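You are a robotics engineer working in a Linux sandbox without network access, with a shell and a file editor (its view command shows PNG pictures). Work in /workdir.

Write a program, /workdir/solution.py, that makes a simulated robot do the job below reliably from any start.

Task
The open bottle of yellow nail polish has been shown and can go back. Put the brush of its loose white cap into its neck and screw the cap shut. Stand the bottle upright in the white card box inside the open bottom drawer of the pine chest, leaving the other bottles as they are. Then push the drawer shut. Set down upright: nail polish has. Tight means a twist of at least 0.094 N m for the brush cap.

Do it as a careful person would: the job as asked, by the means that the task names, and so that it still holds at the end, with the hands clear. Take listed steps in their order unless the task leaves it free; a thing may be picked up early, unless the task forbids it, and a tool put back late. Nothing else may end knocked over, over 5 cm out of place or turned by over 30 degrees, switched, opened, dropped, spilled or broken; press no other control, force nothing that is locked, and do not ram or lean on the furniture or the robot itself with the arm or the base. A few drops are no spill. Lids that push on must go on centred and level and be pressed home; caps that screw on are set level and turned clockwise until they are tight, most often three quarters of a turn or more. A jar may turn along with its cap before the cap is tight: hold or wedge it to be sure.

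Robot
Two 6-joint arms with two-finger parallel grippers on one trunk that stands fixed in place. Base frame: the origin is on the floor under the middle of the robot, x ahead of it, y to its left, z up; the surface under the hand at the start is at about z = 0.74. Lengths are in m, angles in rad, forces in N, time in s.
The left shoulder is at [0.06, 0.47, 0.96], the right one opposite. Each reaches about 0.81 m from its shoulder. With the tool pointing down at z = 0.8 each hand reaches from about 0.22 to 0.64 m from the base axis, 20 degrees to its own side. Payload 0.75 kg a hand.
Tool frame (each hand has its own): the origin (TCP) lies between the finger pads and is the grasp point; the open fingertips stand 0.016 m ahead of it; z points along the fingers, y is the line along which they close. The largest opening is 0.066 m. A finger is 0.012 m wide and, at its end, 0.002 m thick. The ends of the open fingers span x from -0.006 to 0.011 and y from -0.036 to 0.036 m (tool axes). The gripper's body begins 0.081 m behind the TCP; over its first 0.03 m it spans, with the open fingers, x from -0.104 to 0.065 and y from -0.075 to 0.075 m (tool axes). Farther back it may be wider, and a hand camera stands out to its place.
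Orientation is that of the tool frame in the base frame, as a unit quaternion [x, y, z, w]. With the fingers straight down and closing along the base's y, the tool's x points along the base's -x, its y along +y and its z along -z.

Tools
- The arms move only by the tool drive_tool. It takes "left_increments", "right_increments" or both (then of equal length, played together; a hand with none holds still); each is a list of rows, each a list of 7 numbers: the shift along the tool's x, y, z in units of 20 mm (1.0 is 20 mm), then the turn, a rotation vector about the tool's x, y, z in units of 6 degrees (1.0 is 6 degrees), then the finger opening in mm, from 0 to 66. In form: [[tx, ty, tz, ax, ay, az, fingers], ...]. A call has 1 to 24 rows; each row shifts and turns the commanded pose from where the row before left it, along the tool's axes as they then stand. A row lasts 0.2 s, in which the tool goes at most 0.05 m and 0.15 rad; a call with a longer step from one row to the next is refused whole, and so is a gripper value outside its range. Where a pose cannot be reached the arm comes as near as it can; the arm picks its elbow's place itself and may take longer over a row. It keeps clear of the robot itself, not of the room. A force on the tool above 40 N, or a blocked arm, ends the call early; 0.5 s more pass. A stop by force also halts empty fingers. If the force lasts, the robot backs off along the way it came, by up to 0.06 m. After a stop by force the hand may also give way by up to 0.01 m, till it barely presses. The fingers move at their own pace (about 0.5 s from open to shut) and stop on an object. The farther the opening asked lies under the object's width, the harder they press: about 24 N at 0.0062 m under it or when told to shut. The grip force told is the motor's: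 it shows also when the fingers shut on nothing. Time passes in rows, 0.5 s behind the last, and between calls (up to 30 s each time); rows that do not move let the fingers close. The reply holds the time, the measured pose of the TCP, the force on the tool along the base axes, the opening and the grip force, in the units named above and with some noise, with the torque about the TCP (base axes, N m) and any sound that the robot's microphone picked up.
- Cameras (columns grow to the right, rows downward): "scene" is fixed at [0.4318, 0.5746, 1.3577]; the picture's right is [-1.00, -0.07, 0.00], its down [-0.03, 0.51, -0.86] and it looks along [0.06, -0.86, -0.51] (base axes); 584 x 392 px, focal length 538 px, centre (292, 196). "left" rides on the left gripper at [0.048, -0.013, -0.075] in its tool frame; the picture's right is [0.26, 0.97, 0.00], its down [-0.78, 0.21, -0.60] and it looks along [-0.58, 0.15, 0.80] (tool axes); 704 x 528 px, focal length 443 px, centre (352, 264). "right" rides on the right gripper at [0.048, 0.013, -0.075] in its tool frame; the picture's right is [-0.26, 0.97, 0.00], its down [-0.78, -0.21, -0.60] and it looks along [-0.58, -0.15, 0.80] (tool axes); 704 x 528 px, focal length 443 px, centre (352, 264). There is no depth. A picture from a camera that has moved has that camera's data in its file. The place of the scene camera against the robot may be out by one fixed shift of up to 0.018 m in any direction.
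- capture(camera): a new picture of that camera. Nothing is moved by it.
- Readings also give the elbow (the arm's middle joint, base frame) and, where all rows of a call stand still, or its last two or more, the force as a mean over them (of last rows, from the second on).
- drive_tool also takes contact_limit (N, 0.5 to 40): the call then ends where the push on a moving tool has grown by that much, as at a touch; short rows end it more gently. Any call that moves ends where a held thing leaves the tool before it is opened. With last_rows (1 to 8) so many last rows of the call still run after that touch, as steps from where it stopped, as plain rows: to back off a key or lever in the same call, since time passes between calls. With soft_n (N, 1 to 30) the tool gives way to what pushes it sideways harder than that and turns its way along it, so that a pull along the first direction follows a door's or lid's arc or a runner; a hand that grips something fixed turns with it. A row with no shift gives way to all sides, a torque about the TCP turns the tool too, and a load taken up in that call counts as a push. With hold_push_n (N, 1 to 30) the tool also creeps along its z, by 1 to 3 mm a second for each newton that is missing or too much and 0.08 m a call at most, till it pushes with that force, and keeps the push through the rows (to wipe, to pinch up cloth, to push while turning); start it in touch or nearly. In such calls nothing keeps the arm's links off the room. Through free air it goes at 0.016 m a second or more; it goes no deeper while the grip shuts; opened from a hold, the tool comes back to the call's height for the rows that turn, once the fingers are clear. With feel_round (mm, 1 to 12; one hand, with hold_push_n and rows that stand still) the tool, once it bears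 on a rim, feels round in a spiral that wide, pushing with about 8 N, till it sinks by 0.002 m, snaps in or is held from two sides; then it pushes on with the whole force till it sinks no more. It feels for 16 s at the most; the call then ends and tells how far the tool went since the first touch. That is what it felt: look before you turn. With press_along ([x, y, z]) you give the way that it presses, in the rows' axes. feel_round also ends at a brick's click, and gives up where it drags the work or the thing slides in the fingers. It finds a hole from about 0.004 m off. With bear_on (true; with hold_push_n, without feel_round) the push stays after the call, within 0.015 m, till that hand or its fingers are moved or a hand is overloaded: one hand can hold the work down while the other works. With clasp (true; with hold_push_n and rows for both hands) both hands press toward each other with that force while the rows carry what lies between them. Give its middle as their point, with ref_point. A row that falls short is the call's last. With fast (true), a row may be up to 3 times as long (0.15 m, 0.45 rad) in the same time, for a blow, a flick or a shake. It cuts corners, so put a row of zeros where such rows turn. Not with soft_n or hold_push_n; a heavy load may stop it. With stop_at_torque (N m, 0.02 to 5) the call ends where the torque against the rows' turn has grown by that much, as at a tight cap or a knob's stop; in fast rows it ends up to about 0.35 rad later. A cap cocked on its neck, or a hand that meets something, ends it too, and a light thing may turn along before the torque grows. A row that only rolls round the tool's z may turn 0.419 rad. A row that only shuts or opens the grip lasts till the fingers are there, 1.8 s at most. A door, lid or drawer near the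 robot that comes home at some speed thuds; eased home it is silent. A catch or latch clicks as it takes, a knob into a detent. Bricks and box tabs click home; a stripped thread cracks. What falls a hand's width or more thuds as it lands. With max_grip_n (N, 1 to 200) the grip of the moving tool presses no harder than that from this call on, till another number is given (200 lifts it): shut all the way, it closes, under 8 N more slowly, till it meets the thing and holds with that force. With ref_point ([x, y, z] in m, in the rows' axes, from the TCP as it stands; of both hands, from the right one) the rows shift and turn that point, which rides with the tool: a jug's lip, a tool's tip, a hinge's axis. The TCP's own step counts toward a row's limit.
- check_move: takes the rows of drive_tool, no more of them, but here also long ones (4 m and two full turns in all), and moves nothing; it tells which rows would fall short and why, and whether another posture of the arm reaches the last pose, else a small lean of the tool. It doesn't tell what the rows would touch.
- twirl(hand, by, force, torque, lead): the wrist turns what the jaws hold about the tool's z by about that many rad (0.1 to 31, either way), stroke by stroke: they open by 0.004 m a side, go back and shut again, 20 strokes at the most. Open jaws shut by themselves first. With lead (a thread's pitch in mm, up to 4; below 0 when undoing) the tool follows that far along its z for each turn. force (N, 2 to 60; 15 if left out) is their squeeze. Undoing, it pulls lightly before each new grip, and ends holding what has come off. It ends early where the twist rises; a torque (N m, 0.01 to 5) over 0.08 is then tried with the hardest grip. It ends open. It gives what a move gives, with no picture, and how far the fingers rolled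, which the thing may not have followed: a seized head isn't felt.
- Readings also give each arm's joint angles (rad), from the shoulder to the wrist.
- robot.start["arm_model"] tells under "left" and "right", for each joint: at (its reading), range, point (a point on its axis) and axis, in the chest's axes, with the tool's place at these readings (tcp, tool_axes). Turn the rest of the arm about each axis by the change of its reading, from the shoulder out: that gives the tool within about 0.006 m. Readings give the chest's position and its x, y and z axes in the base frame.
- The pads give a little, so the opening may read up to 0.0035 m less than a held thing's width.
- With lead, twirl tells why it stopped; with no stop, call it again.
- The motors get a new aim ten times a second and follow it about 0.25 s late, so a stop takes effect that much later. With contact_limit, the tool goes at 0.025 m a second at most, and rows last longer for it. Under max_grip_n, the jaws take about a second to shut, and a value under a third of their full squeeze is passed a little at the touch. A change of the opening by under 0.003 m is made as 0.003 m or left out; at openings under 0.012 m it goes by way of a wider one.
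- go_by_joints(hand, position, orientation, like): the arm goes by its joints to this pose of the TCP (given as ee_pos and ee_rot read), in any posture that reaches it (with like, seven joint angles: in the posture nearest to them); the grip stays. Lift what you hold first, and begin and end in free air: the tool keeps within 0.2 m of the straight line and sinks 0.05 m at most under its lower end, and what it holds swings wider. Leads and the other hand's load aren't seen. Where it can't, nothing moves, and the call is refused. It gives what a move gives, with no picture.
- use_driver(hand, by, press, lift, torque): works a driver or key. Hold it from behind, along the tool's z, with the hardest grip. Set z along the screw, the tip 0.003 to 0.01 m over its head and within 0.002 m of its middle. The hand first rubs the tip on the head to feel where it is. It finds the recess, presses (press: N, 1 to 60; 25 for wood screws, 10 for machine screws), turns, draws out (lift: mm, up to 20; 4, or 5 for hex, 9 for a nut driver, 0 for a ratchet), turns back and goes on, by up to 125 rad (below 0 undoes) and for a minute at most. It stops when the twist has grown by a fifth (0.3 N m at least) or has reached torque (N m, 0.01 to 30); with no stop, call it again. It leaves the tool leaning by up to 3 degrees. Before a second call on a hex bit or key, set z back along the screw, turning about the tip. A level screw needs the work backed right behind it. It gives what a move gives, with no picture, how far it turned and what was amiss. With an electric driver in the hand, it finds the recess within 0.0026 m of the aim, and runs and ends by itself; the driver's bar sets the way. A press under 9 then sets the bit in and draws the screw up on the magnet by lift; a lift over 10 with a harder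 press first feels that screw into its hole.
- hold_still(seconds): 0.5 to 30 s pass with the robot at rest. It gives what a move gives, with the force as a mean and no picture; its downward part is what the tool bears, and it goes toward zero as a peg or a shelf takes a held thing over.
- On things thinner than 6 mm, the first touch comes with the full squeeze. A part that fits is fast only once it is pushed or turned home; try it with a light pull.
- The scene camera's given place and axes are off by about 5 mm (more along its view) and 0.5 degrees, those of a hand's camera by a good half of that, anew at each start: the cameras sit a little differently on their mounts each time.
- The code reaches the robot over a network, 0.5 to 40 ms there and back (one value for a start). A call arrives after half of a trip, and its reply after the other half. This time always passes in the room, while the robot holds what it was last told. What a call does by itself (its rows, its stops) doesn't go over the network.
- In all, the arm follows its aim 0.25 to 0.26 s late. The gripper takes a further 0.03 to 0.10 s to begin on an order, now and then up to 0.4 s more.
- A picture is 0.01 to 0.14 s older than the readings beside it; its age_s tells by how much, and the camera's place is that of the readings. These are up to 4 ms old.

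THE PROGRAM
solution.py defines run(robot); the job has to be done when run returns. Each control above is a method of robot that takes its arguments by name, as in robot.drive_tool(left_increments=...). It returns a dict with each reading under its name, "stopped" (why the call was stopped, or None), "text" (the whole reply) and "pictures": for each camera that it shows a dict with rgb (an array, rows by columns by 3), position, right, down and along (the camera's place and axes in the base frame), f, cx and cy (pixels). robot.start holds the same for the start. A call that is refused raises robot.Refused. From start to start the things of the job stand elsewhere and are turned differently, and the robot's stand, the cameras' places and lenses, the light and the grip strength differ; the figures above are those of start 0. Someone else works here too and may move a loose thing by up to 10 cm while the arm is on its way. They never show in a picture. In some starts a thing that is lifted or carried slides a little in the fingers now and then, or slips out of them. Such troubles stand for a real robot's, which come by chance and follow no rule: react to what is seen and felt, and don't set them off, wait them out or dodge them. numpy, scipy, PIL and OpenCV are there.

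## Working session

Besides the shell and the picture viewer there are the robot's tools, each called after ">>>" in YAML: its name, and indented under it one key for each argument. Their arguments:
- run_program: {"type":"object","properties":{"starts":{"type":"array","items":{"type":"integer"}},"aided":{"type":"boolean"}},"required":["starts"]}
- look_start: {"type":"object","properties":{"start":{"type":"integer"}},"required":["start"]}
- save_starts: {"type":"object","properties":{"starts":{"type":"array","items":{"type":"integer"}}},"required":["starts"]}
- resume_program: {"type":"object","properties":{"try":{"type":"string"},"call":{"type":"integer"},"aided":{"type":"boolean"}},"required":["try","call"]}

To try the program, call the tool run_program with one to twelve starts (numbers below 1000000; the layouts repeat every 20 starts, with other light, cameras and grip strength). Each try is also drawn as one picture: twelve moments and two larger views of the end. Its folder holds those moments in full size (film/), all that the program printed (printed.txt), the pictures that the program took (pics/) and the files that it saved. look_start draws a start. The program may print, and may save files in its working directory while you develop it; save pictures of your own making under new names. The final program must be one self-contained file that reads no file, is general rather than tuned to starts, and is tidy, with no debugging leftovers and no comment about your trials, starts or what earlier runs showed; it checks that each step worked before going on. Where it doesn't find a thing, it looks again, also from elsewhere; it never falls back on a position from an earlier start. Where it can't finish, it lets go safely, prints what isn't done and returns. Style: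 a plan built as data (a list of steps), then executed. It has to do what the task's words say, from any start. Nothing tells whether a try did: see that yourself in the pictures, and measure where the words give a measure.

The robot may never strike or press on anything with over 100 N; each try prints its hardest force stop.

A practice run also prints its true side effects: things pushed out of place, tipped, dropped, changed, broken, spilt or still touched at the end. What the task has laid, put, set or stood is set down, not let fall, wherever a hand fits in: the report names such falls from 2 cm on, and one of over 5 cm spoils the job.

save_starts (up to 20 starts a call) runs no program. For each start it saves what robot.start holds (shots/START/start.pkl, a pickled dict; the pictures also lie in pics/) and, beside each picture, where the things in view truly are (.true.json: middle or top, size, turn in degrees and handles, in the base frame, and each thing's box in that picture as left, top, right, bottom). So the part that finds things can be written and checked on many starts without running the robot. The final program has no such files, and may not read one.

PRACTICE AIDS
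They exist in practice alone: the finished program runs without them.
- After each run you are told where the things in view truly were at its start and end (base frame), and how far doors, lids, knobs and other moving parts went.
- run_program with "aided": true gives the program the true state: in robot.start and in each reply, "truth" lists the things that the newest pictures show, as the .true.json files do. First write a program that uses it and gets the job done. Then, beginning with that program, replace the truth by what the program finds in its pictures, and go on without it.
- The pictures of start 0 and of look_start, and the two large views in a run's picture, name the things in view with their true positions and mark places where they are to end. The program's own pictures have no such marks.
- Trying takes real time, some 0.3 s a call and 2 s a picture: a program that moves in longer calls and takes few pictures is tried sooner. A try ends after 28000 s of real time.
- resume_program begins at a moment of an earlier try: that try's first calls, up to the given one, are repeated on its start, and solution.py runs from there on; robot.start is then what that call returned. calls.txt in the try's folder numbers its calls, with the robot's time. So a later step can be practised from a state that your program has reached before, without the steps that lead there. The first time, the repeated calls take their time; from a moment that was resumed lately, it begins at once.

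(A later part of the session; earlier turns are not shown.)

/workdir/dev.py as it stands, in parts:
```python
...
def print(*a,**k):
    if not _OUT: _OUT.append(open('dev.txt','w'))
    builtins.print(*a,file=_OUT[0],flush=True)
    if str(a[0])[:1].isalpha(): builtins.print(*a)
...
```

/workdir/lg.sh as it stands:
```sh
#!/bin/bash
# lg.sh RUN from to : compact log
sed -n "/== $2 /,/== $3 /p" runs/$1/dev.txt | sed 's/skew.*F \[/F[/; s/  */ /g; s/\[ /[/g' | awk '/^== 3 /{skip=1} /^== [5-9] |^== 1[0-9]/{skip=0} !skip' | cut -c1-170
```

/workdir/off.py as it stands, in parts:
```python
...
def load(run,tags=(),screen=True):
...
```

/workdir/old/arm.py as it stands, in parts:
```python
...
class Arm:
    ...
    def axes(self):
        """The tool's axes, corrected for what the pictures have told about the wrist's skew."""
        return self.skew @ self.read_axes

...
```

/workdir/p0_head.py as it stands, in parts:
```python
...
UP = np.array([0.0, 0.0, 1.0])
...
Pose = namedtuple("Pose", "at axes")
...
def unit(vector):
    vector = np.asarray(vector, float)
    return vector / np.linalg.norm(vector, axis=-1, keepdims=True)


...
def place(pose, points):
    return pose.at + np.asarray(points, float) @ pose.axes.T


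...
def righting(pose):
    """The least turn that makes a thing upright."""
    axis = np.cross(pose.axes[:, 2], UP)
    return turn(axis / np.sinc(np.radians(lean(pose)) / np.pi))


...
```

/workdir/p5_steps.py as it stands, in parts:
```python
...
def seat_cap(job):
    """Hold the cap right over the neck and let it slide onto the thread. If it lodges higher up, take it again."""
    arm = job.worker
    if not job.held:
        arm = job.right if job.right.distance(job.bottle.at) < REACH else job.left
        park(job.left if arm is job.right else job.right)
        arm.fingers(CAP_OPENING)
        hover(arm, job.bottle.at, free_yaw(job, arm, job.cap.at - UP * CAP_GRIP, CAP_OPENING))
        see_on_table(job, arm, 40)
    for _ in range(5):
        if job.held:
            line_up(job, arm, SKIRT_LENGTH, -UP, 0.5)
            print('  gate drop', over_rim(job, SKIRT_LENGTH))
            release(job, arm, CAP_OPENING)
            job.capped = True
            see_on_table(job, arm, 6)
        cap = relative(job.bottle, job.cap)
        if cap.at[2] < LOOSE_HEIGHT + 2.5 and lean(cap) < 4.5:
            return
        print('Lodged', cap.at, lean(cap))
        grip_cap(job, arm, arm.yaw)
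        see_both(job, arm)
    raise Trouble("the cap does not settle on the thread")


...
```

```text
truly, at the end (base frame, m): nail polish bottle middle [0.79, -0.187, 0.827], turned -10.0 degrees; bottom drawer middle [0.896, -0.247, 0.831], slid to -0.0 (shut 0.0, open 0.27); nail dryer middle [0.572, 0.24, 0.802], turned -90.0 degrees; practice nail middle [0.46, -0.5, 0.753], turned -90.0 degrees; swatch plate middle [0.45, 0.04, 0.745], turned -90.0 degrees; nail dryer switch middle [0.605, 0.19, 0.758], turned to -11.0 degrees (shut -11.0, open 11.0); brush cap middle [0.57, -0.495, 0.78], turned -90.0 degrees; practice nail middle [0.46, -0.56, 0.753], turned -90.0 degrees; buffing block middle [0.53, 0.04, 0.752], turned -86.0 degrees; top coat bottle middle [0.57, -0.495, 0.765], turned -90.0 degrees
truly, parts that move: bottom drawer slides from 0 (shut) to 270 (open) mm: 253 at the start, -0 to 253 on the way, -0 at the end; mix key slides from 0 (shut) to 2 (open) mm: -0 at the start, -0 to -0 on the way, -0 at the end; nail dryer switch turns from -11 (shut) to 11 (open) degrees: -11 at the start, -11 to -11 on the way, -11 at the end
STOP stopped in row 4 (right hand): the force on the tool passed its limit at 52 N (the readings are from after the stop); the commanded pose is now the measured one
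STOP stopped in row 4 (right hand): the force on the tool passed its limit at 40 N (the readings are from after the stop); the commanded pose is now the measured one
STOP stopped in row 4 (right hand): the force on the tool passed its limit at 40 N (the readings are from after the stop); the commanded pose is now the measured one
The bottle is shut tight and stands in the card box, and the drawer is shut.
END call 305 t 441.8

start 124: the program ran to its end; ended at 411 s after 256 calls; force stops 0; side effects: polish lemon tipped; picture: runs/031_start124/film.png
truly, at the start (base frame, m): nail polish bottle middle [0.231, -0.069, 0.765], turned -34.0 degrees; white card box top [0.536, -0.252, 0.802], turned -93.0 degrees; bottom drawer middle [0.643, -0.297, 0.831], slid to 0.253 (shut 0.0, open 0.27); brush cap middle [0.517, -0.329, 0.84], turned -94.0 degrees; brush cap middle [0.33, -0.05, 0.769], turned -90.0 degrees; brush cap middle [0.545, -0.321, 0.84], turned -94.0 degrees; brush cap middle [0.545, -0.412, 0.836], turned -60.0 degrees; nail polish bottle middle [0.517, -0.329, 0.827], turned -94.0 degrees; brush cap middle [0.581, -0.369, 0.833], turned -120.0 degrees; brush cap middle [0.592, -0.316, 0.843], turned -98.0 degrees; nail polish bottle middle [0.545, -0.321, 0.827], turned -94.0 degrees; brush cap middle [0.589, -0.344, 0.833], turned -50.0 degrees; nail polish bottle middle [0.545, -0.412, 0.823], turned -60.0 degrees; brush cap middle [0.594, -0.412, 0.833], turned -90.0 degrees; swatch plate middle [0.45, -0.01, 0.745], turned -90.0 degrees; brush cap middle [0.607, -0.362, 0.833], turned -90.0 degrees
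truly, at the end (base frame, m): nail polish bottle middle [0.262, -0.101, 0.753], turned 148.0 degrees; white card box top [0.536, -0.252, 0.802], turned -93.0 degrees; bottom drawer middle [0.643, -0.297, 0.831], slid to 0.253 (shut 0.0, open 0.27); brush cap middle [0.49, 0.315, 0.779], turned -90.0 degrees; brush cap middle [0.517, -0.329, 0.84], turned -94.0 degrees; settled polish bottle middle [0.49, 0.315, 0.765], turned -90.0 degrees; brush cap middle [0.545, -0.321, 0.84], turned -94.0 degrees; nail polish bottle middle [0.517, -0.329, 0.827], turned -94.0 degrees; brush cap middle [0.545, -0.412, 0.836], turned -60.0 degrees; nail polish bottle middle [0.545, -0.321, 0.827], turned -94.0 degrees; card box middle [0.536, -0.252, 0.818], turned -93.0 degrees; brush cap middle [0.552, -0.175, 0.84], turned -94.0 degrees; brush cap middle [0.274, -0.108, 0.753], turned -122.0 degrees; brush cap middle [0.592, -0.316, 0.843], turned -98.0 degrees; brush cap middle [0.595, -0.26, 0.843], turned -80.0 degrees; brush cap middle [0.581, -0.369, 0.833], turned -120.0 degrees
truly, parts that move: bottom drawer slides from 0 (shut) to 270 (open) mm: 253 at the start, 253 to 253 on the way, 253 at the end; mix key slides from 0 (shut) to 2 (open) mm: -0 at the start, -0 to -0 on the way, -0 at the end; dryer fan turns from 0 (shut) to 360 (open) degrees: 0 at the start, 0 to 0 on the way, 0 at the end
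STOP stopped in row 7 (right hand): the held thing left the tool; the commanded pose is now the measured one
Could not lift the bottle: stopped in row 7 (right hand): the held thing left the tool; the commanded pose is now the measured one
Could not find the bottle and its cap: the cap is not seen where it should be
Could not set the cap on the neck: the cap is not seen where it should be
Could not set the cap on the neck: the bottle is not seen where it should be
Could not set the cap on the neck: the cap is not seen where it should be
Could not set the cap on the neck: the bottle is not seen where it should be
Not done: set the cap on the neck; make room around the bottle; screw the cap down; lift the bottle; hold the bottle with the left hand; tighten the cap; take the bottle back; stand the bottle in the card box; see that the bottle stands in the box; push the drawer shut; take the hands away
END call 256 t 410.9

start 126: the program ran to its end; ended at 506 s after 334 calls; force stops 0; side effects: polish lemon tipped; picture: runs/031_start126/film.png
truly, at the start (base frame, m): nail polish bottle middle [0.398, -0.026, 0.765], turned 155.0 degrees; white card box top [0.536, -0.202, 0.802], turned -93.0 degrees; bottom drawer middle [0.643, -0.247, 0.831], slid to 0.253 (shut 0.0, open 0.27); brush cap middle [0.33, 0.0, 0.769], turned -90.0 degrees; brush cap middle [0.517, -0.279, 0.84], turned -94.0 degrees; swatch plate middle [0.45, 0.04, 0.745], turned -90.0 degrees; brush cap middle [0.545, -0.362, 0.836], turned -60.0 degrees; brush cap middle [0.545, -0.271, 0.84], turned -94.0 degrees; nail polish bottle middle [0.517, -0.279, 0.827], turned -94.0 degrees; brush cap middle [0.581, -0.319, 0.833], turned -120.0 degrees; brush cap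 middle [0.552, -0.125, 0.84], turned -94.0 degrees; brush cap middle [0.592, -0.266, 0.843], turned -98.0 degrees; nail polish bottle middle [0.545, -0.362, 0.823], turned -60.0 degrees; brush cap middle [0.594, -0.362, 0.833], turned -90.0 degrees; brush cap middle [0.589, -0.294, 0.833], turned -50.0 degrees; buffing block middle [0.53, 0.04, 0.752], turned -86.0 degrees
truly, at the end (base frame, m): nail polish bottle middle [0.378, 0.039, 0.753], turned 20.0 degrees; white card box top [0.536, -0.202, 0.802], turned -93.0 degrees; bottom drawer middle [0.643, -0.247, 0.831], slid to 0.253 (shut 0.0, open 0.27); brush cap middle [0.46, 0.42, 0.779], turned -90.0 degrees; brush cap middle [0.517, -0.279, 0.84], turned -94.0 degrees; brush cap middle [0.49, 0.365, 0.779], turned -90.0 degrees; brush cap middle [0.545, -0.271, 0.84], turned -94.0 degrees; settled polish bottle middle [0.46, 0.42, 0.765], turned -90.0 degrees; nail polish bottle middle [0.517, -0.279, 0.827], turned -94.0 degrees; settled polish bottle middle [0.49, 0.365, 0.765], turned -90.0 degrees; brush cap middle [0.545, -0.362, 0.836], turned -60.0 degrees; nail polish bottle middle [0.545, -0.271, 0.827], turned -94.0 degrees; face cloth middle [0.302, 0.538, 0.743], its own corners [[0.18, 0.64, 0.744], [0.198, 0.424, 0.743], [0.417, 0.44, 0.743], [0.4, 0.657, 0.743]], 100% lying open; nail polish bottle middle [0.545, -0.362, 0.823], turned -60.0 degrees; brush cap middle [0.581, -0.319, 0.833], turned -120.0 degrees; card box middle [0.536, -0.202, 0.818], turned -93.0 degrees
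truly, parts that move: bottom drawer slides from 0 (shut) to 270 (open) mm: 253 at the start, 253 to 253 on the way, 253 at the end
Lodged [-0.3 -2.3 78.5] 4.472202741583106
Lodged [-2.1  0.5 80.4] 2.0452672998936676
Could not set the cap on the neck: the cap is not seen where it should be
Lodged [ 5.  -3.1 79.8] 8.805185638299239
STOP stopped in row 9 (right hand): the held thing left the tool; the commanded pose is now the measured one
Could not lift the bottle: stopped in row 9 (right hand): the held thing left the tool; the commanded pose is now the measured one
Could not find the bottle and its cap: the cap is not seen where it should be
Could not find the bottle and its cap: the cap is not seen where it should be
Could not find the bottle and its cap: the cap is not seen where it should be
Could not find the bottle and its cap: the cap is not seen where it should be
Not done: find the bottle and its cap; bring the bottle within reach; pick up the cap; put the brush into the neck; set the cap on the neck; make room around the bottle; screw the cap down; lift the bottle; hold the bottle with the left hand; tighten the cap; take the bottle back; stand the bottle in the card box; see that the bottle stands in the box; push the drawer shut; take the hands away
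END call 334 t 506.4

start 127: the program ran to its end; ended at 472 s after 326 calls; force stops 2, the hardest at 40 N; side effects: none; picture: runs/031_start127/film.png
truly, at the start (base frame, m): nail polish bottle middle [0.277, -0.081, 0.765], turned 40.0 degrees; white card box top [0.536, -0.202, 0.802], turned -93.0 degrees; bottom drawer middle [0.643, -0.247, 0.831], slid to 0.253 (shut 0.0, open 0.27); brush cap middle [0.33, 0.0, 0.769], turned -90.0 degrees; brush cap middle [0.517, -0.279, 0.84], turned -94.0 degrees; swatch plate middle [0.45, 0.04, 0.745], turned -90.0 degrees; brush cap middle [0.545, -0.271, 0.84], turned -94.0 degrees; nail polish bottle middle [0.517, -0.279, 0.827], turned -94.0 degrees; brush cap middle [0.545, -0.362, 0.836], turned -60.0 degrees; brush cap middle [0.552, -0.125, 0.84], turned -94.0 degrees; nail polish bottle middle [0.545, -0.271, 0.827], turned -94.0 degrees; buffing block middle [0.53, 0.04, 0.752], turned -86.0 degrees; brush cap middle [0.581, -0.319, 0.833], turned -120.0 degrees; brush cap middle [0.592, -0.266, 0.843], turned -98.0 degrees; nail polish bottle middle [0.552, -0.125, 0.827], turned -94.0 degrees; nail polish bottle middle [0.545, -0.362, 0.823], turned -60.0 degrees
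truly, at the end (base frame, m): nail polish bottle middle [0.791, -0.182, 0.827], turned -100.0 degrees; bottom drawer middle [0.896, -0.247, 0.831], slid to -0.0 (shut 0.0, open 0.27); brush cap middle [0.46, 0.42, 0.779], turned -90.0 degrees; brush cap middle [0.49, 0.365, 0.779], turned -90.0 degrees; settled polish bottle middle [0.46, 0.42, 0.765], turned -90.0 degrees; settled polish bottle middle [0.49, 0.365, 0.765], turned -90.0 degrees; face cloth middle [0.302, 0.538, 0.743], its own corners [[0.18, 0.64, 0.744], [0.198, 0.424, 0.743], [0.417, 0.44, 0.743], [0.4, 0.657, 0.743]], 100% lying open; mix key middle [0.573, 0.436, 0.78], slid to -0.0 (shut 0.0, open 0.002); nail dryer middle [0.572, 0.24, 0.802], turned -90.0 degrees; practice nail middle [0.46, -0.5, 0.753], turned -90.0 degrees; swatch plate middle [0.45, 0.04, 0.745], turned -90.0 degrees; nail dryer switch middle [0.605, 0.19, 0.758], turned to -11.0 degrees (shut -11.0, open 11.0); practice nail middle [0.46, -0.56, 0.753], turned -90.0 degrees; mixer cup middle [0.632, 0.46, 0.796], turned to 0.0 degrees (shut 0.0, open 360.0); polish mixer middle [0.62, 0.46, 0.761], turned -90.0 degrees; buffing block middle [0.53, 0.04, 0.752], turned -86.0 degrees
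truly, parts that move: bottom drawer slides from 0 (shut) to 270 (open) mm: 253 at the start, -0 to 253 on the way, -0 at the end; mix key slides from 0 (shut) to 2 (open) mm: -0 at the start, -0 to -0 on the way, -0 at the end; nail dryer switch turns from -11 (shut) to 11 (open) degrees: -11 at the start, -11 to -11 on the way, -11 at the end; mixer cup turns from 0 (shut) to 360 (open) degrees: 0 at the start, 0 to 0 on the way, 0 at the end
Could not push the drawer shut: the right hand does not follow
STOP stopped in row 4 (right hand): the force on the tool passed its limit at 40 N (the readings are from after the stop); the commanded pose is now the measured one
STOP stopped in row 4 (right hand): the force on the tool passed its limit at 40 N (the readings are from after the stop); the commanded pose is now the measured one
The bottle is shut tight and stands in the card box, and the drawer is shut.
END call 326 t 472.0

start 131: the program ran to its end; ended at 344 s after 233 calls; force stops 0; side effects: none; picture: runs/031_start131/film.png
truly, at the start (base frame, m): nail polish bottle middle [0.393, -0.141, 0.765], turned 99.0 degrees; white card box top [0.536, -0.202, 0.802], turned -93.0 degrees; bottom drawer middle [0.643, -0.247, 0.831], slid to 0.253 (shut 0.0, open 0.27); brush cap middle [0.33, 0.0, 0.769], turned -90.0 degrees; brush cap middle [0.517, -0.279, 0.84], turned -94.0 degrees; brush cap middle [0.545, -0.362, 0.836], turned -60.0 degrees; brush cap middle [0.545, -0.271, 0.84], turned -94.0 degrees; swatch plate middle [0.45, 0.04, 0.745], turned -90.0 degrees; nail polish bottle middle [0.517, -0.279, 0.827], turned -94.0 degrees; brush cap middle [0.581, -0.319, 0.833], turned -120.0 degrees; nail polish bottle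 middle [0.545, -0.362, 0.823], turned -60.0 degrees; brush cap middle [0.594, -0.362, 0.833], turned -90.0 degrees; brush cap middle [0.592, -0.266, 0.843], turned -98.0 degrees; brush cap middle [0.589, -0.294, 0.833], turned -50.0 degrees; nail polish bottle middle [0.545, -0.271, 0.827], turned -94.0 degrees; brush cap middle [0.607, -0.312, 0.833], turned -90.0 degrees
truly, at the end (base frame, m): nail polish bottle middle [0.539, -0.177, 0.827], turned -11.0 degrees; white card box top [0.536, -0.202, 0.802], turned -93.0 degrees; bottom drawer middle [0.643, -0.247, 0.831], slid to 0.253 (shut 0.0, open 0.27); brush cap middle [0.46, 0.42, 0.779], turned -90.0 degrees; brush cap middle [0.49, 0.365, 0.779], turned -90.0 degrees; brush cap middle [0.518, -0.279, 0.84], turned -94.0 degrees; settled polish bottle middle [0.46, 0.42, 0.765], turned -90.0 degrees; settled polish bottle middle [0.49, 0.365, 0.765], turned -90.0 degrees; brush cap middle [0.545, -0.27, 0.84], turned -94.0 degrees; nail polish bottle middle [0.518, -0.279, 0.827], turned -94.0 degrees; brush cap middle [0.545, -0.362, 0.836], turned -60.0 degrees; face cloth middle [0.302, 0.538, 0.743], its own corners [[0.18, 0.64, 0.744], [0.198, 0.424, 0.743], [0.417, 0.44, 0.743], [0.4, 0.657, 0.743]], 100% lying open; brush cap middle [0.539, -0.177, 0.84], turned 156.0 degrees; nail polish bottle middle [0.545, -0.27, 0.827], turned -94.0 degrees; nail polish bottle middle [0.545, -0.362, 0.823], turned -60.0 degrees; brush cap middle [0.581, -0.319, 0.833], turned -120.0 degrees
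truly, parts that move: bottom drawer slides from 0 (shut) to 270 (open) mm: 253 at the start, 253 to 253 on the way, 253 at the end; mix key slides from 0 (shut) to 2 (open) mm: -0 at the start, -0 to -0 on the way, -0 at the end; nail dryer switch turns from -11 (shut) to 11 (open) degrees: -11 at the start, -11 to -11 on the way, -11 at the end
Could not see that the bottle stands in the box: the bottle does not stand in the box
Could not see that the bottle stands in the box: the bottle does not stand in the box
Could not see that the bottle stands in the box: the bottle does not stand in the box
Could not see that the bottle stands in the box: the bottle does not stand in the box
Not done: see that the bottle stands in the box; push the drawer shut; take the hands away
END call 233 t 343.7

start 132: the program ran to its end; ended at 488 s after 350 calls; force stops 3, the hardest at 40 N; side effects: none; picture: runs/031_start132/film.png
truly, at the start (base frame, m): nail polish bottle middle [0.327, -0.074, 0.765], turned 49.0 degrees; white card box top [0.536, -0.202, 0.802], turned -93.0 degrees; bottom drawer middle [0.643, -0.247, 0.831], slid to 0.253 (shut 0.0, open 0.27); brush cap middle [0.33, 0.0, 0.769], turned -90.0 degrees; brush cap middle [0.545, -0.362, 0.836], turned -60.0 degrees; brush cap middle [0.517, -0.279, 0.84], turned -94.0 degrees; brush cap middle [0.545, -0.271, 0.84], turned -94.0 degrees; brush cap middle [0.594, -0.362, 0.833], turned -90.0 degrees; nail polish bottle middle [0.545, -0.362, 0.823], turned -60.0 degrees; brush cap middle [0.581, -0.319, 0.833], turned -120.0 degrees; nail polish bottle middle [0.517, -0.279, 0.827], turned -94.0 degrees; brush cap middle [0.589, -0.294, 0.833], turned -50.0 degrees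; brush cap middle [0.607, -0.312, 0.833], turned -90.0 degrees; brush cap middle [0.592, -0.266, 0.843], turned -98.0 degrees; brush cap middle [0.626, -0.344, 0.834], turned -90.0 degrees; nail polish bottle middle [0.594, -0.362, 0.821], turned -90.0 degrees
truly, at the end (base frame, m): nail polish bottle middle [0.791, -0.181, 0.827], turned -100.0 degrees; bottom drawer middle [0.896, -0.247, 0.831], slid to -0.0 (shut 0.0, open 0.27); brush cap middle [0.46, 0.42, 0.779], turned -90.0 degrees; brush cap middle [0.49, 0.365, 0.779], turned -90.0 degrees; settled polish bottle middle [0.46, 0.42, 0.765], turned -90.0 degrees; settled polish bottle middle [0.49, 0.365, 0.765], turned -90.0 degrees; face cloth middle [0.302, 0.538, 0.743], its own corners [[0.18, 0.64, 0.744], [0.198, 0.424, 0.743], [0.417, 0.44, 0.743], [0.4, 0.657, 0.743]], 100% lying open; mix key middle [0.573, 0.436, 0.78], slid to -0.0 (shut 0.0, open 0.002); nail dryer middle [0.572, 0.24, 0.802], turned -90.0 degrees; practice nail middle [0.46, -0.5, 0.753], turned -90.0 degrees; swatch plate middle [0.45, 0.04, 0.745], turned -90.0 degrees; nail dryer switch middle [0.605, 0.19, 0.758], turned to -11.0 degrees (shut -11.0, open 11.0); practice nail middle [0.46, -0.56, 0.753], turned -90.0 degrees; mixer cup middle [0.632, 0.46, 0.796], turned to 0.0 degrees (shut 0.0, open 360.0); polish mixer middle [0.62, 0.46, 0.761], turned -90.0 degrees; buffing block middle [0.53, 0.04, 0.752], turned -86.0 degrees
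truly, parts that move: bottom drawer slides from 0 (shut) to 270 (open) mm: 253 at the start, -0 to 253 on the way, -0 at the end; nail dryer switch turns from -11 (shut) to 11 (open) degrees: -11 at the start, -11 to -11 on the way, -11 at the end; mix key slides from 0 (shut) to 2 (open) mm: -0 at the start, -0 to -0 on the way, -0 at the end; mixer cup turns from 0 (shut) to 360 (open) degrees: 0 at the start, 0 to 0 on the way, 0 at the end
Lodged [ 7.4  0.9 77.7] 9.831907095794158
Could not stand the bottle in the card box: the cap is not shut
STOP stopped in row 4 (right hand): the force on the tool passed its limit at 40 N (the readings are from after the stop); the commanded pose is now the measured one
STOP stopped in row 3 (right hand): the force on the tool passed its limit at 40 N (the readings are from after the stop); the commanded pose is now the measured one
STOP stopped in row 4 (right hand): the force on the tool passed its limit at 40 N (the readings are from after the stop); the commanded pose is now the measured one
The bottle is shut tight and stands in the card box, and the drawer is shut.
END call 350 t 487.7

start 134: the program ran to its end; ended at 507 s after 340 calls; force stops 3, the hardest at 55 N; side effects: none; picture: runs/031_start134/film.png
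truly, at the start (base frame, m): nail polish bottle middle [0.21, -0.057, 0.765], turned 48.0 degrees; bottom drawer middle [0.643, -0.247, 0.831], slid to 0.253 (shut 0.0, open 0.27); brush cap middle [0.33, 0.0, 0.769], turned -90.0 degrees; swatch plate middle [0.45, 0.04, 0.745], turned -90.0 degrees; brush cap middle [0.517, -0.279, 0.84], turned -94.0 degrees; brush cap middle [0.545, -0.271, 0.84], turned -94.0 degrees; brush cap middle [0.552, -0.125, 0.84], turned -94.0 degrees; buffing block middle [0.53, 0.04, 0.752], turned -86.0 degrees; brush cap middle [0.545, -0.362, 0.836], turned -60.0 degrees; nail polish bottle middle [0.545, -0.271, 0.827], turned -94.0 degrees; brush cap middle [0.581, -0.319, 0.833], turned -120.0 degrees; nail polish bottle middle [0.545, -0.362, 0.823], turned -60.0 degrees; brush cap middle [0.592, -0.266, 0.843], turned -98.0 degrees; brush cap middle [0.589, -0.294, 0.833], turned -50.0 degrees; card box middle [0.536, -0.202, 0.818], turned -93.0 degrees; brush cap middle [0.594, -0.362, 0.833], turned -90.0 degrees
truly, at the end (base frame, m): nail polish bottle middle [0.79, -0.182, 0.827], turned -98.0 degrees; bottom drawer middle [0.896, -0.247, 0.831], slid to -0.0 (shut 0.0, open 0.27); nail dryer middle [0.572, 0.24, 0.802], turned -90.0 degrees; dryer fan middle [0.614, 0.24, 0.812], turned to 0.0 degrees (shut 0.0, open 360.0); practice nail middle [0.46, -0.5, 0.753], turned -90.0 degrees; swatch plate middle [0.45, 0.04, 0.745], turned -90.0 degrees; brush cap middle [0.57, -0.495, 0.78], turned -90.0 degrees; nail dryer switch middle [0.605, 0.19, 0.758], turned to -11.0 degrees (shut -11.0, open 11.0); practice nail middle [0.46, -0.56, 0.753], turned -90.0 degrees; top coat bottle middle [0.57, -0.495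, 0.765], turned -90.0 degrees; buffing block middle [0.53, 0.04, 0.752], turned -86.0 degrees
truly, parts that move: bottom drawer slides from 0 (shut) to 270 (open) mm: 253 at the start, -0 to 253 on the way, -0 at the end; mix key slides from 0 (shut) to 2 (open) mm: -0 at the start, -0 to -0 on the way, -0 at the end; nail dryer switch turns from -11 (shut) to 11 (open) degrees: -11 at the start, -11 to -11 on the way, -11 at the end; dryer fan turns from 0 (shut) to 360 (open) degrees: 0 at the start, 0 to 0 on the way, 0 at the end
STOP stopped in row 4 (right hand): the force on the tool passed its limit at 55 N (the readings are from after the stop); the commanded pose is now the measured one
STOP stopped in row 3 (right hand): the force on the tool passed its limit at 40 N (the readings are from after the stop); the commanded pose is now the measured one
STOP stopped in row 4 (right hand): the force on the tool passed its limit at 40 N (the readings are from after the stop); the commanded pose is now the measured one
The bottle is shut tight and stands in the card box, and the drawer is shut.
END call 340 t 506.5

start 137: the program ran to its end; ended at 548 s after 389 calls; force stops 1, the hardest at 40 N; side effects: none; picture: runs/031_start137/film.png
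truly, at the start (base frame, m): nail polish bottle middle [0.347, -0.137, 0.765], turned 20.0 degrees; white card box top [0.535, -0.202, 0.802], turned -93.0 degrees; bottom drawer middle [0.643, -0.248, 0.831], slid to 0.253 (shut 0.0, open 0.27); brush cap middle [0.33, 0.0, 0.769], turned -90.0 degrees; brush cap middle [0.517, -0.279, 0.84], turned -94.0 degrees; brush cap middle [0.545, -0.271, 0.84], turned -94.0 degrees; brush cap middle [0.545, -0.362, 0.836], turned -60.0 degrees; nail polish bottle middle [0.517, -0.279, 0.827], turned -94.0 degrees; swatch plate middle [0.45, 0.04, 0.745], turned -90.0 degrees; nail polish bottle middle [0.545, -0.271, 0.827], turned -94.0 degrees; brush cap middle [0.552, -0.125, 0.84], turned -94.0 degrees; brush cap middle [0.581, -0.319, 0.833], turned -120.0 degrees; brush cap middle [0.592, -0.266, 0.843], turned -98.0 degrees; brush cap middle [0.589, -0.294, 0.833], turned -50.0 degrees; buffing block middle [0.53, 0.04, 0.752], turned -86.0 degrees; brush cap middle [0.594, -0.362, 0.833], turned -90.0 degrees
truly, at the end (base frame, m): nail polish bottle middle [0.791, -0.181, 0.827], turned -99.0 degrees; bottom drawer middle [0.896, -0.248, 0.831], slid to -0.0 (shut 0.0, open 0.27); brush cap middle [0.46, 0.42, 0.779], turned -90.0 degrees; brush cap middle [0.49, 0.365, 0.779], turned -90.0 degrees; settled polish bottle middle [0.46, 0.42, 0.765], turned -90.0 degrees; settled polish bottle middle [0.49, 0.365, 0.765], turned -90.0 degrees; face cloth middle [0.302, 0.538, 0.743], its own corners [[0.18, 0.64, 0.744], [0.198, 0.424, 0.743], [0.417, 0.44, 0.743], [0.4, 0.657, 0.743]], 100% lying open; nail dryer middle [0.572, 0.24, 0.802], turned -90.0 degrees; practice nail middle [0.46, -0.5, 0.753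], turned -90.0 degrees; swatch plate middle [0.45, 0.04, 0.745], turned -90.0 degrees; brush cap middle [0.57, -0.495, 0.78], turned -90.0 degrees; nail dryer switch middle [0.605, 0.19, 0.758], turned to -11.0 degrees (shut -11.0, open 11.0); practice nail middle [0.46, -0.56, 0.753], turned -90.0 degrees; mixer cup middle [0.632, 0.46, 0.796], turned to 0.0 degrees (shut 0.0, open 360.0); polish mixer middle [0.62, 0.46, 0.761], turned -90.0 degrees; top coat bottle middle [0.57, -0.495, 0.765], turned -90.0 degrees
truly, parts that move: bottom drawer slides from 0 (shut) to 270 (open) mm: 253 at the start, -0 to 253 on the way, -0 at the end; mix key slides from 0 (shut) to 2 (open) mm: -0 at the start, -0 to -0 on the way, -0 at the end; nail dryer switch turns from -11 (shut) to 11 (open) degrees: -11 at the start, -11 to -11 on the way, -11 at the end; mixer cup turns from 0 (shut) to 360 (open) degrees: 0 at the start, 0 to 0 on the way, 0 at the end
Lodged [-3.3 -2.9 78. ] 5.756035141310176
Lodged [-2.5 -2.3 79.7] 2.8668603914017363
STOP stopped in row 4 (right hand): the force on the tool passed its limit at 40 N (the readings are from after the stop); the commanded pose is now the measured one
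The bottle is shut tight and stands in the card box, and the drawer is shut.
END call 389 t 548.5

start 138: the program ran to its end; ended at 657 s after 460 calls; force stops 1, the hardest at 43 N; side effects: polish lemon tipped; polish lemon was dropped, not set down; picture: runs/031_start138/film.png
truly, at the start (base frame, m): nail polish bottle middle [0.275, -0.115, 0.765], turned 180.0 degrees; bottom drawer middle [0.593, -0.247, 0.831], slid to 0.253 (shut 0.0, open 0.27); brush cap middle [0.28, 0.0, 0.769], turned -90.0 degrees; swatch plate middle [0.4, 0.04, 0.745], turned -90.0 degrees; brush cap middle [0.502, -0.125, 0.84], turned -94.0 degrees; brush cap middle [0.495, -0.271, 0.84], turned -94.0 degrees; buffing block middle [0.48, 0.04, 0.752], turned -86.0 degrees; nail polish bottle middle [0.502, -0.125, 0.827], turned -94.0 degrees; brush cap middle [0.495, -0.362, 0.836], turned -60.0 degrees; brush cap middle [0.542, -0.266, 0.843], turned -98.0 degrees; brush cap middle [0.566, -0.122, 0.843], turned -70.0 degrees; nail polish bottle middle [0.495, -0.271, 0.827], turned -94.0 degrees; brush cap middle [0.531, -0.319, 0.833], turned -120.0 degrees; brush cap middle [0.539, -0.294, 0.833], turned -50.0 degrees; brush cap middle [0.545, -0.21, 0.843], turned -80.0 degrees; brush cap middle [0.555, -0.239, 0.843], turned -90.0 degrees
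truly, at the end (base frame, m): nail polish bottle middle [0.203, 0.109, 0.753], turned -51.0 degrees; bottom drawer middle [0.593, -0.247, 0.831], slid to 0.253 (shut 0.0, open 0.27); brush cap middle [0.41, 0.42, 0.779], turned -90.0 degrees; brush cap middle [0.495, -0.271, 0.84], turned -94.0 degrees; settled polish bottle middle [0.41, 0.42, 0.765], turned -90.0 degrees; brush cap middle [0.495, -0.362, 0.836], turned -60.0 degrees; nail polish bottle middle [0.495, -0.271, 0.827], turned -94.0 degrees; brush cap middle [0.531, -0.319, 0.833], turned -120.0 degrees; brush cap middle [0.194, 0.119, 0.753], turned 39.0 degrees; brush cap middle [0.542, -0.266, 0.843], turned -98.0 degrees; brush cap middle [0.539, -0.294, 0.833], turned -50.0 degrees; card box middle [0.486, -0.202, 0.818], turned -93.0 degrees; brush cap middle [0.545, -0.21, 0.843], turned -80.0 degrees; brush cap middle [0.544, -0.362, 0.833], turned -90.0 degrees; brush cap middle [0.555, -0.239, 0.843], turned -90.0 degrees; brush cap middle [0.557, -0.312, 0.833], turned -90.0 degrees
truly, parts that move: bottom drawer slides from 0 (shut) to 270 (open) mm: 253 at the start, 253 to 253 on the way, 253 at the end; mix key slides from 0 (shut) to 2 (open) mm: -0 at the start, -0 to -0 on the way, -0 at the end; dryer fan turns from 0 (shut) to 360 (open) degrees: 0 at the start, 0 to 0.3 on the way, 0.3 at the end; nail dryer switch turns from -11 (shut) to 11 (open) degrees: -11 at the start, -11 to -11 on the way, -11 at the end
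Lodged [-0.9  2.3 77.9] 3.9867285246921993
Lodged [ 3.3  3.7 80.1] 5.9342901125511744
Lodged [-3.2  2.1 79.4] 4.091390182204427
Lodged [-1.5  1.3 79.6] 1.2258349265728763
Lodged [ 2.3  2.3 79.1] 2.9138424882172287
Could not set the cap on the neck: the cap does not settle on the thread
Lodged [-2.1 -5.6 78. ] 8.011668474431808
STOP stopped in row 7 (right hand): the held thing left the tool; the commanded pose is now the measured one
SOUND heard: thud
Could not stand the bottle in the card box: stopped in row 7 (right hand): the held thing left the tool; the commanded pose is now the measured one
Could not find the bottle and its cap: the cap is not seen where it should be
Could not find the bottle and its cap: the cap is not seen where it should be
STOP stopped in row 7 (left hand): the force on the tool passed its limit at 43 N (the readings are from after the stop); the commanded pose is now the measured one
Could not pick up the cap: stopped in row 7 (left hand): the force on the tool passed its limit at 43 N (the readings are from after the stop); the commanded pose is now the measured one
Could not find the bottle and its cap: the cap is not seen where it should be
Could not find the bottle and its cap: the cap is not seen where it should be
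Not done: find the bottle and its cap; bring the bottle within reach; pick up the cap; put the brush into the neck; set the cap on the neck; make room around the bottle; screw the cap down; lift the bottle; hold the bottle with the left hand; tighten the cap; take the bottle back; stand the bottle in the card box; see that the bottle stands in the box; push the drawer shut; take the hands away
END call 460 t 656.7
```

```bash
cd /workdir
for d in runs/031*; do echo $d; sed -n '/== 7 /,/== 8 /p' $d/dev.txt | grep -E -B4 -A4 'gate drop' | awk '/look/{match($0,/F \[[^]]*\]/);F=substr($0,RSTART,RLENGTH);match($0,/\| .*/);T=substr($0,RSTART)} /gate drop/{printf "%s %s %s",$0,F,T;d=1} /Lodged/{printf "      %s\n",$0;d=0} END{print ""}' | sed 's/  */ /g; s/gate drop//'| cut -c1-150; done 2>/dev/null | grep -v '^$'
```

```text
runs/031_start105
  [0.2 0.4 3.5] F [ 3.7 -6.1 1.2] | B[320 -22 765] y-116.0 t0 C[320 -22 792] y-96.0 t1
runs/031_start109
  [-0.3 0.2 2.1] F [ 4.6 9.5 -0.6] | B[261 -6 765] y44.0 t0 C[261 -5 790] y-94.0 t0
runs/031_start120
  [0.2 0.1 3.4] F [ 0. -0.1 -1.6] | B[299 -38 765] y9.0 t0 C[299 -37 791] y-82.0 t1 Lodged [-2.8 -4.9 78.1] 7.198811075242312
  [-0. 0.3 3.8] F [ 2.3 2.5 -1.4] | B[300 -36 765] y7.0 t0 C[300 -36 791] y-79.0 t0 Lodged [-0.7 -4.5 78.8] 5.5699424310122225
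  [-0.1 -0.1 2.4] F [ 0.8 3.2 -0.4] | B[300 -36 765] y5.0 t0 C[300 -36 790] y-72.0 t1 Lodged [ 2.6 2.4 77.6] 5.226480271858913
  [ 0.1 -0.3 3.6] F [-1.1 -1. -2.1] | B[299 -36 765] y5.0 t0 C[299 -36 791] y-71.0 t1
runs/031_start121
  [0.2 0.1 2.6] F [ 0.6 2.5 -2.5] | B[233 -9 765] y99.0 t0 C[233 -9 791] y-118.0 t0
runs/031_start124
  [ 0.1 -0. 1.3] F [ 1.2 3.9 -0.7] | B[231 -70 765] y-33.0 t0 C[231 -70 790] y-143.0 t1
runs/031_start126
  [0. 0.3 1.2] F [ 8.7 10.6 -0.2] | B[398 -26 765] y155.0 t0 C[399 -26 789] y-85.0 t1 Lodged [-0.3 -2.3 78.5] 4.472202741583106
  [0.1 0.3 2.4] F [5.8 7.9 0.5] | B[398 -25 765] y152.0 t0 C[399 -25 790] y-81.0 t1 Lodged [-2.1 0.5 80.4] 2.0452672998936676
  [0.1 0.4 2.8] F [ 4.1 5.6 -0.4] | B[398 -24 765] y152.0 t0 C[398 -24 790] y-73.0 t1 gate drop [-0.3 0.1 2.6] F [1.3 2.5 1.7] | B[397 -24 765] y153.0
runs/031_start127
  [ 0.3 -0.2 2. ] F [-0.2 -1.5 -1.1] | B[277 -81 765] y42.0 t0 C[277 -81 790] y-88.0 t0
runs/031_start131
  [ 0.1 -0.2 3.1] F [-2.8 -3.8 -2.6] | B[ 392 -142 765] y100.0 t0 C[ 392 -142 791] y-9.0 t0
runs/031_start132
  [ 0. -0.1 3. ] F [ 3.9 5.4 -0.9] | B[327 -73 765] y49.0 t0 C[327 -73 791] y-93.0 t1 Lodged [ 7.4 0.9 77.7] 9.831907095794158
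  [ 0.1 -0. 3.5] F [-1.9 -2.5 -0.8] | B[325 -71 765] y53.0 t0 C[326 -70 791] y-83.0 t0
runs/031_start134
  [-0.2 -0.1 2.5] F [-0.4 -2.5 -1.6] | B[210 -57 765] y48.0 t0 C[210 -57 791] y-148.0 t1
runs/031_start137
  [0.1 0.4 3.6] F [-3.3 -2.9 -2.9] | B[ 347 -137 765] y21.0 t0 C[ 347 -137 792] y-100.0 t0 Lodged [-3.3 -2.9 78. ] 5.756035141310176
  [0.2 0.4 3.3] F [-2.4 -2.8 -2.5] | B[ 346 -139 765] y21.0 t0 C[ 346 -138 791] y-102.0 t1 Lodged [-2.5 -2.3 79.7] 2.8668603914017363
  [-0.1 0.3 2.4] F [ 3.8 3.4 -1.4] | B[ 346 -139 765] y21.0 t0 C[ 346 -138 791] y-105.0 t1
runs/031_start138
  [0.5 0.1 1. ] F [ 1.2 1.6 -3.6] | B[ 275 -116 765] y179.0 t0 C[ 275 -115 789] y-92.0 t0 Lodged [-0.9 2.3 77.9] 3.9867285246921993
  [ 0.2 -0.4 3. ] F [ 2.4 3.5 -2.6] | B[ 276 -116 765] y178.0 t0 C[ 276 -116 791] y-92.0 t1 Lodged [ 3.3 3.7 80.1] 5.9342901125511744
  [-0. 0.4 3.3] F [-1.7 -1.7 -1.3] | B[ 277 -116 765] y178.0 t0 C[ 278 -115 791] y-93.0 t0 Lodged [-3.2 2.1 79.4] 4.091390182204427
  [0.3 0.2 3.1] F [-0.5 -0.3 -1.3] | B[ 278 -117 765] y178.0 t0 C[ 279 -116 791] y-98.0 t1 Lodged [-1.5 1.3 79.6] 1.2258349265728763
  [0.3 0.2 2.6] F [-1.3 -2.3 -1. ] | B[ 281 -119 765] y179.0 t0 C[ 281 -118 790] y-100.0 t0 Lodged [ 2.3 2.3 79.1] 2.9138424882172287
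  [-0.3 0.1 1. ] F [ 1.8 3.6 -0.5] | B[ 283 -121 765] y179.0 t0 C[ 283 -121 789] y-105.0 t0
```

```bash
cd /workdir && ./lg.sh 031_start120 7 8 | cut -c1-140 | head -48
```

```text
== 7 set the cap on the neck: call 71 t 93.4
 gate 27.5 [-0.5 -1.1 14.9] miss [-0.5 -1.1]
 settle 4 [0.7 0.2 1.3] -> [0.2 0.1 -0.9] [-5 2 -49 -1 -13 0 -6 4 -5 1 -7 5]
 look 17 call 78 r [296.5 -30.4 813.3] yaw 61 w 16.6 F[0. -0.1 -1.6] Tz -0.02 G 20 | B[299 -38 765] y9.0 t0 C[299 -37 791] y-82.0 t1
 cap 0.79 [296.7 -30.5 822.2] rel [0.1 -0.2 -8.9] lean 0.4 yaw 8
 bottle 0.92 [296.3 -30.8 741.3] rel [-0.2 -0.3 72. ] lean 0.1 yaw 99
 gate 27.5 [0.2 0.1 3.4] miss [0.2 0.1]
 gate drop [0.2 0.1 3.4]
 look 18 call 81 r [296.7 -30. 812.8] yaw 61 w 43.6 F[3. 6.4 -1.5] Tz 0.02 G 0 | B[299 -38 765] y9.0 t0 C[300 -35 788] y-81.0 t8
 cap 0.96 [298.6 -25.3 819.2] rel [-5. 0.6 -6.4] lean 7.4 yaw -0
 bottle 0.92 [296.3 -30.7 741.2] rel [0.4 -0.2 71.6] lean 0.2 yaw -172
Lodged [-2.8 -4.9 78.1] 7.198811075242312
 settle 4 [1.4 3.5 -3.5] -> [0.1 -0.5 -0.4] [-4 2 -49 -1 -14 0 -6 4 -12 1 -7 5]
 look 19 call 87 r [298. -26. 809.7] yaw 62 w 43.6 F[3. 4.9 -0.1] Tz 0.02 G 0 | B[299 -38 765] y9.0 t0 C[300 -35 788] y-81.0 t8
 cap 0.92 [298.5 -25. 819.3] rel [-1.1 0.1 -9.6] lean 7.5 yaw -0
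 look 20 call 90 r [298.9 -25.3 810.1] yaw 62 w 16.6 F[0.7 1.1 -0.9] Tz 0.00 G 19 | B[299 -37 765] y9.0 t1 C[301 -35 788] y-79.0 t7
 cap 0.88 [299. -24.7 819.6] rel [-0.6 0.2 -9.5] lean 6.9 yaw -0
 bottle 0.80 [296.2 -30.5 742.2] rel [6. -0.3 67.9] lean 0.3 yaw -171
 gate 27.5 [1.5 2.5 0.1] miss [1.5 2.5]
 settle 10 [-0.4 1. -1. ] -> [-0.8 -0.1 -0.9] [-2 1 -46 -1 -14 -2 -7 1 -8 2 -4 5]
 look 21 call 103 r [297.4 -29.6 813.7] yaw 62 w 16.6 F[-0.5 -1.4 -1.9] Tz -0.04 G 19 | B[300 -36 765] y7.0 t0 C[300 -37 791] y-79.0 t1
 cap 0.77 [297.1 -30.2 823.1] rel [-0.6 0.1 -9.4] lean 1.0 yaw 0
 bottle 0.88 [296.8 -29.3 742.2] rel [9.6 -0.6 70.9] lean 0.3 yaw -173
 gate 27.5 [0.3 -0.6 3.4] miss [0.3 -0.6]
 settle 2 [-0.2 0.9 -0.9] -> [-0.2 -0.2 -1.2] [-1 1 -46 0 -14 -2 -7 1 -7 0 -4 5]
 look 22 call 107 r [297.4 -28.5 814.1] yaw 62 w 16.6 F[2.3 2.5 -1.4] Tz 0.00 G 20 | B[300 -36 765] y7.0 t0 C[300 -36 791] y-79.0 t0
 cap 0.70 [297.2 -29. 823.5] rel [-0.6 0.1 -9.4] lean 0.3 yaw 0
 bottle 0.85 [296.9 -29.4 742.1] rel [9.5 -1.2 71.3] lean 0.3 yaw -173
 gate 27.5 [-0. 0.3 3.8] miss [-0. 0.3]
 gate drop [-0. 0.3 3.8]
 look 23 call 110 r [297.4 -28.3 814.3] yaw 62 w 43.6 F[0.5 -1.3 -0.6] Tz -0.02 G 0 | B[300 -36 765] y7.0 t0 C[300 -34 788] y-71.0 t8
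 cap 0.84 [297.5 -24.4 820.7] rel [-4.2 1.8 -6. ] lean 5.8 yaw 0
 bottle 0.87 [296.9 -29.3 742. ] rel [9.8 -0.9 71.6] lean 0.5 yaw -172
Lodged [-0.7 -4.5 78.8] 5.5699424310122225
 settle 4 [1.9 0.6 1.4] -> [-0.3 0.2 -0. ] [-3 -1 -46 -1 -12 -4 -5 4 -9 -2 -4 2]
 look 24 call 117 r [297.8 -25.6 810.9] yaw 62 w 43.6 F[0.6 1.1 0.1] Tz -0.00 G 0 | B[300 -36 765] y7.0 t0 C[300 -34 788] y-71.0 t8
 cap 0.94 [298.2 -23.3 819.1] rel [-2.2 0.7 -8.2] lean 7.9 yaw -0
 settle 1 [0.2 1. -1.7] -> [-0.4 -0. 0.4] [-3 -1 -46 -1 -12 -4 -5 4 -6 -2 -4 2]
 look 25 call 120 r [298.5 -24.5 809. ] yaw 62 w 43.6 F[-1.7 -2.2 -1.8] Tz -0.01 G 0 | B[300 -36 765] y7.0 t0 C[300 -34 788] y-71.0 t8
 cap 0.93 [298.2 -23.4 819.4] rel [-1. 0.8 -10.4] lean 7.7 yaw -0
 look 26 call 123 r [298.2 -24.4 809. ] yaw 62 w 16.9 F[1.1 2.8 -0.3] Tz 0.02 G 20 | B[299 -37 765] y6.0 t0 C[300 -35 788] y-72.0 t8
 cap 0.90 [297.8 -23.9 819.4] rel [-0.3 0.6 -10.4] lean 8.1 yaw 0
 bottle 0.87 [296.2 -30.1 741.3] rel [6.6 -1.1 67.6] lean 0.4 yaw -174
 gate 27.5 [0.3 2.1 0.8] miss [0.3 2.1]
 settle 4 [-0.7 -1.4 0.1] -> [0.1 -0.1 -0.1] [-3 0 -47 -1 -12 -3 -5 2 -5 5 -4 2]
 look 27 call 130 r [297.3 -28.7 811.3] yaw 62 w 16.9 F[-3.4 -4.9 -1.6] Tz 0.01 G 20 | B[300 -36 765] y5.0 t0 C[299 -36 789] y-72.0 t1
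 cap 0.85 [296.6 -29.7 821.6] rel [-0.3 0.5 -10.3] lean 0.5 yaw 0
 bottle 0.82 [296.9 -29.1 742.5] rel [10.4 -2.6 68. ] lean 0.4 yaw -176
```

```bash
cd /workdir && cat > f2.py <<'E'
from off import *
import glob
def tr(T,name):
    o=[o for o in T or [] if o['name']==name and 'centre' in o and o['centre'][0]<0.43 and abs(o['centre'][1])<0.2]
    return np.array(o[0]['centre'])*1000 if o else None
allr=[]
for d in sorted(glob.glob('runs/027_*')+glob.glob('runs/031_*')):
    rows=[];lod=[]
    for e in pickle.load(open(d+'/log.pkl','rb')):
        f={x[0]:x for x in e['fits']}
        if not(e['tag'].startswith(('insert','seat')) and 'cap' in f and 'bottle' in f): continue
        cap,b=Pose(*f['cap'][1]),Pose(*f['bottle'][1]);C,B=tr(e['truth'],'brush cap'),tr(e['truth'],'nail polish bottle')
        if C is None or B is None or f['bottle'][2]<.6: continue
        m=place(cap,[0,0,-29.2])-place(b,[0,0,25]);m=righting(b)@m
        fw=unit(np.r_[(b.at-e['pos'])[:2],0]);ax=np.array([fw,np.cross(UP,fw),UP])
        if e['width']<20 and m[2]<50: rows.append(ax@(C-B-m))
        elif e['width']>20 and m[2]>20: lod.append(np.round(np.degrees(np.arctan2(*(ax@cap.axes[:,2])[1::-1]))))
    rows=np.array(rows);allr.append(rows.mean(0))
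    print(d[5:],e['hand'],len(rows),rows.mean(0),rows.std(0),'lodged dirs',[int(x) for x in lod])
print(np.mean(allr,0),np.std(allr,0))
E
python f2.py
```

```text
027_start105 right 4 [ 0.5   0.05 -0.56] [0.33 0.28 0.46] lodged dirs []
027_start108 right 7 [-0.07  0.43  0.25] [0.24 0.3  0.38] lodged dirs []
027_start109 right 8 [ 0.46 -0.25 -0.16] [0.48 0.39 0.64] lodged dirs [12]
027_start110 left 6 [ 0.14 -0.18 -1.15] [0.32 0.27 0.55] lodged dirs [-10]
027_start113 right 4 [ 0.21 -0.03 -0.74] [0.24 0.22 0.26] lodged dirs []
027_start116 right 5 [-0.15 -0.18  0.09] [0.35 0.19 0.68] lodged dirs []
031_start105 right 5 [ 0.05 -0.28 -0.37] [0.46 0.46 0.63] lodged dirs []
031_start109 right 3 [-0.09  0.06 -0.12] [0.39 0.52 0.38] lodged dirs []
031_start120 right 11 [ 0.2   0.05 -0.72] [0.36 0.48 0.39] lodged dirs [26, 41, 178]
031_start121 right 3 [ 0.22  0.06 -0.51] [0.5  0.07 0.51] lodged dirs []
031_start124 right 4 [ 0.19 -0.09 -0.86] [0.45 0.22 0.79] lodged dirs []
031_start126 left 12 [ 0.46 -0.17 -0.92] [0.33 0.42 0.47] lodged dirs [37, 43, 23]
031_start127 right 4 [ 0.26 -0.19 -0.7 ] [0.18 0.33 0.22] lodged dirs []
031_start131 right 4 [ 0.24  0.15 -0.31] [0.08 0.23 0.23] lodged dirs []
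031_start132 right 6 [ 0.67  0.24 -0.79] [0.55 0.38 0.43] lodged dirs [104]
031_start134 right 3 [ 0.41  0.33 -0.19] [0.25 0.17 0.32] lodged dirs []
031_start137 right 11 [-0.    0.02 -0.21] [0.35 0.53 0.37] lodged dirs [18, 27]
031_start138 left 20 [ 0.45  0.01 -0.48] [0.5  0.47 0.62] lodged dirs [-24, -96, 14, 14, -3, -60]
[ 0.23  0.   -0.47] [0.22 0.19 0.36]
```

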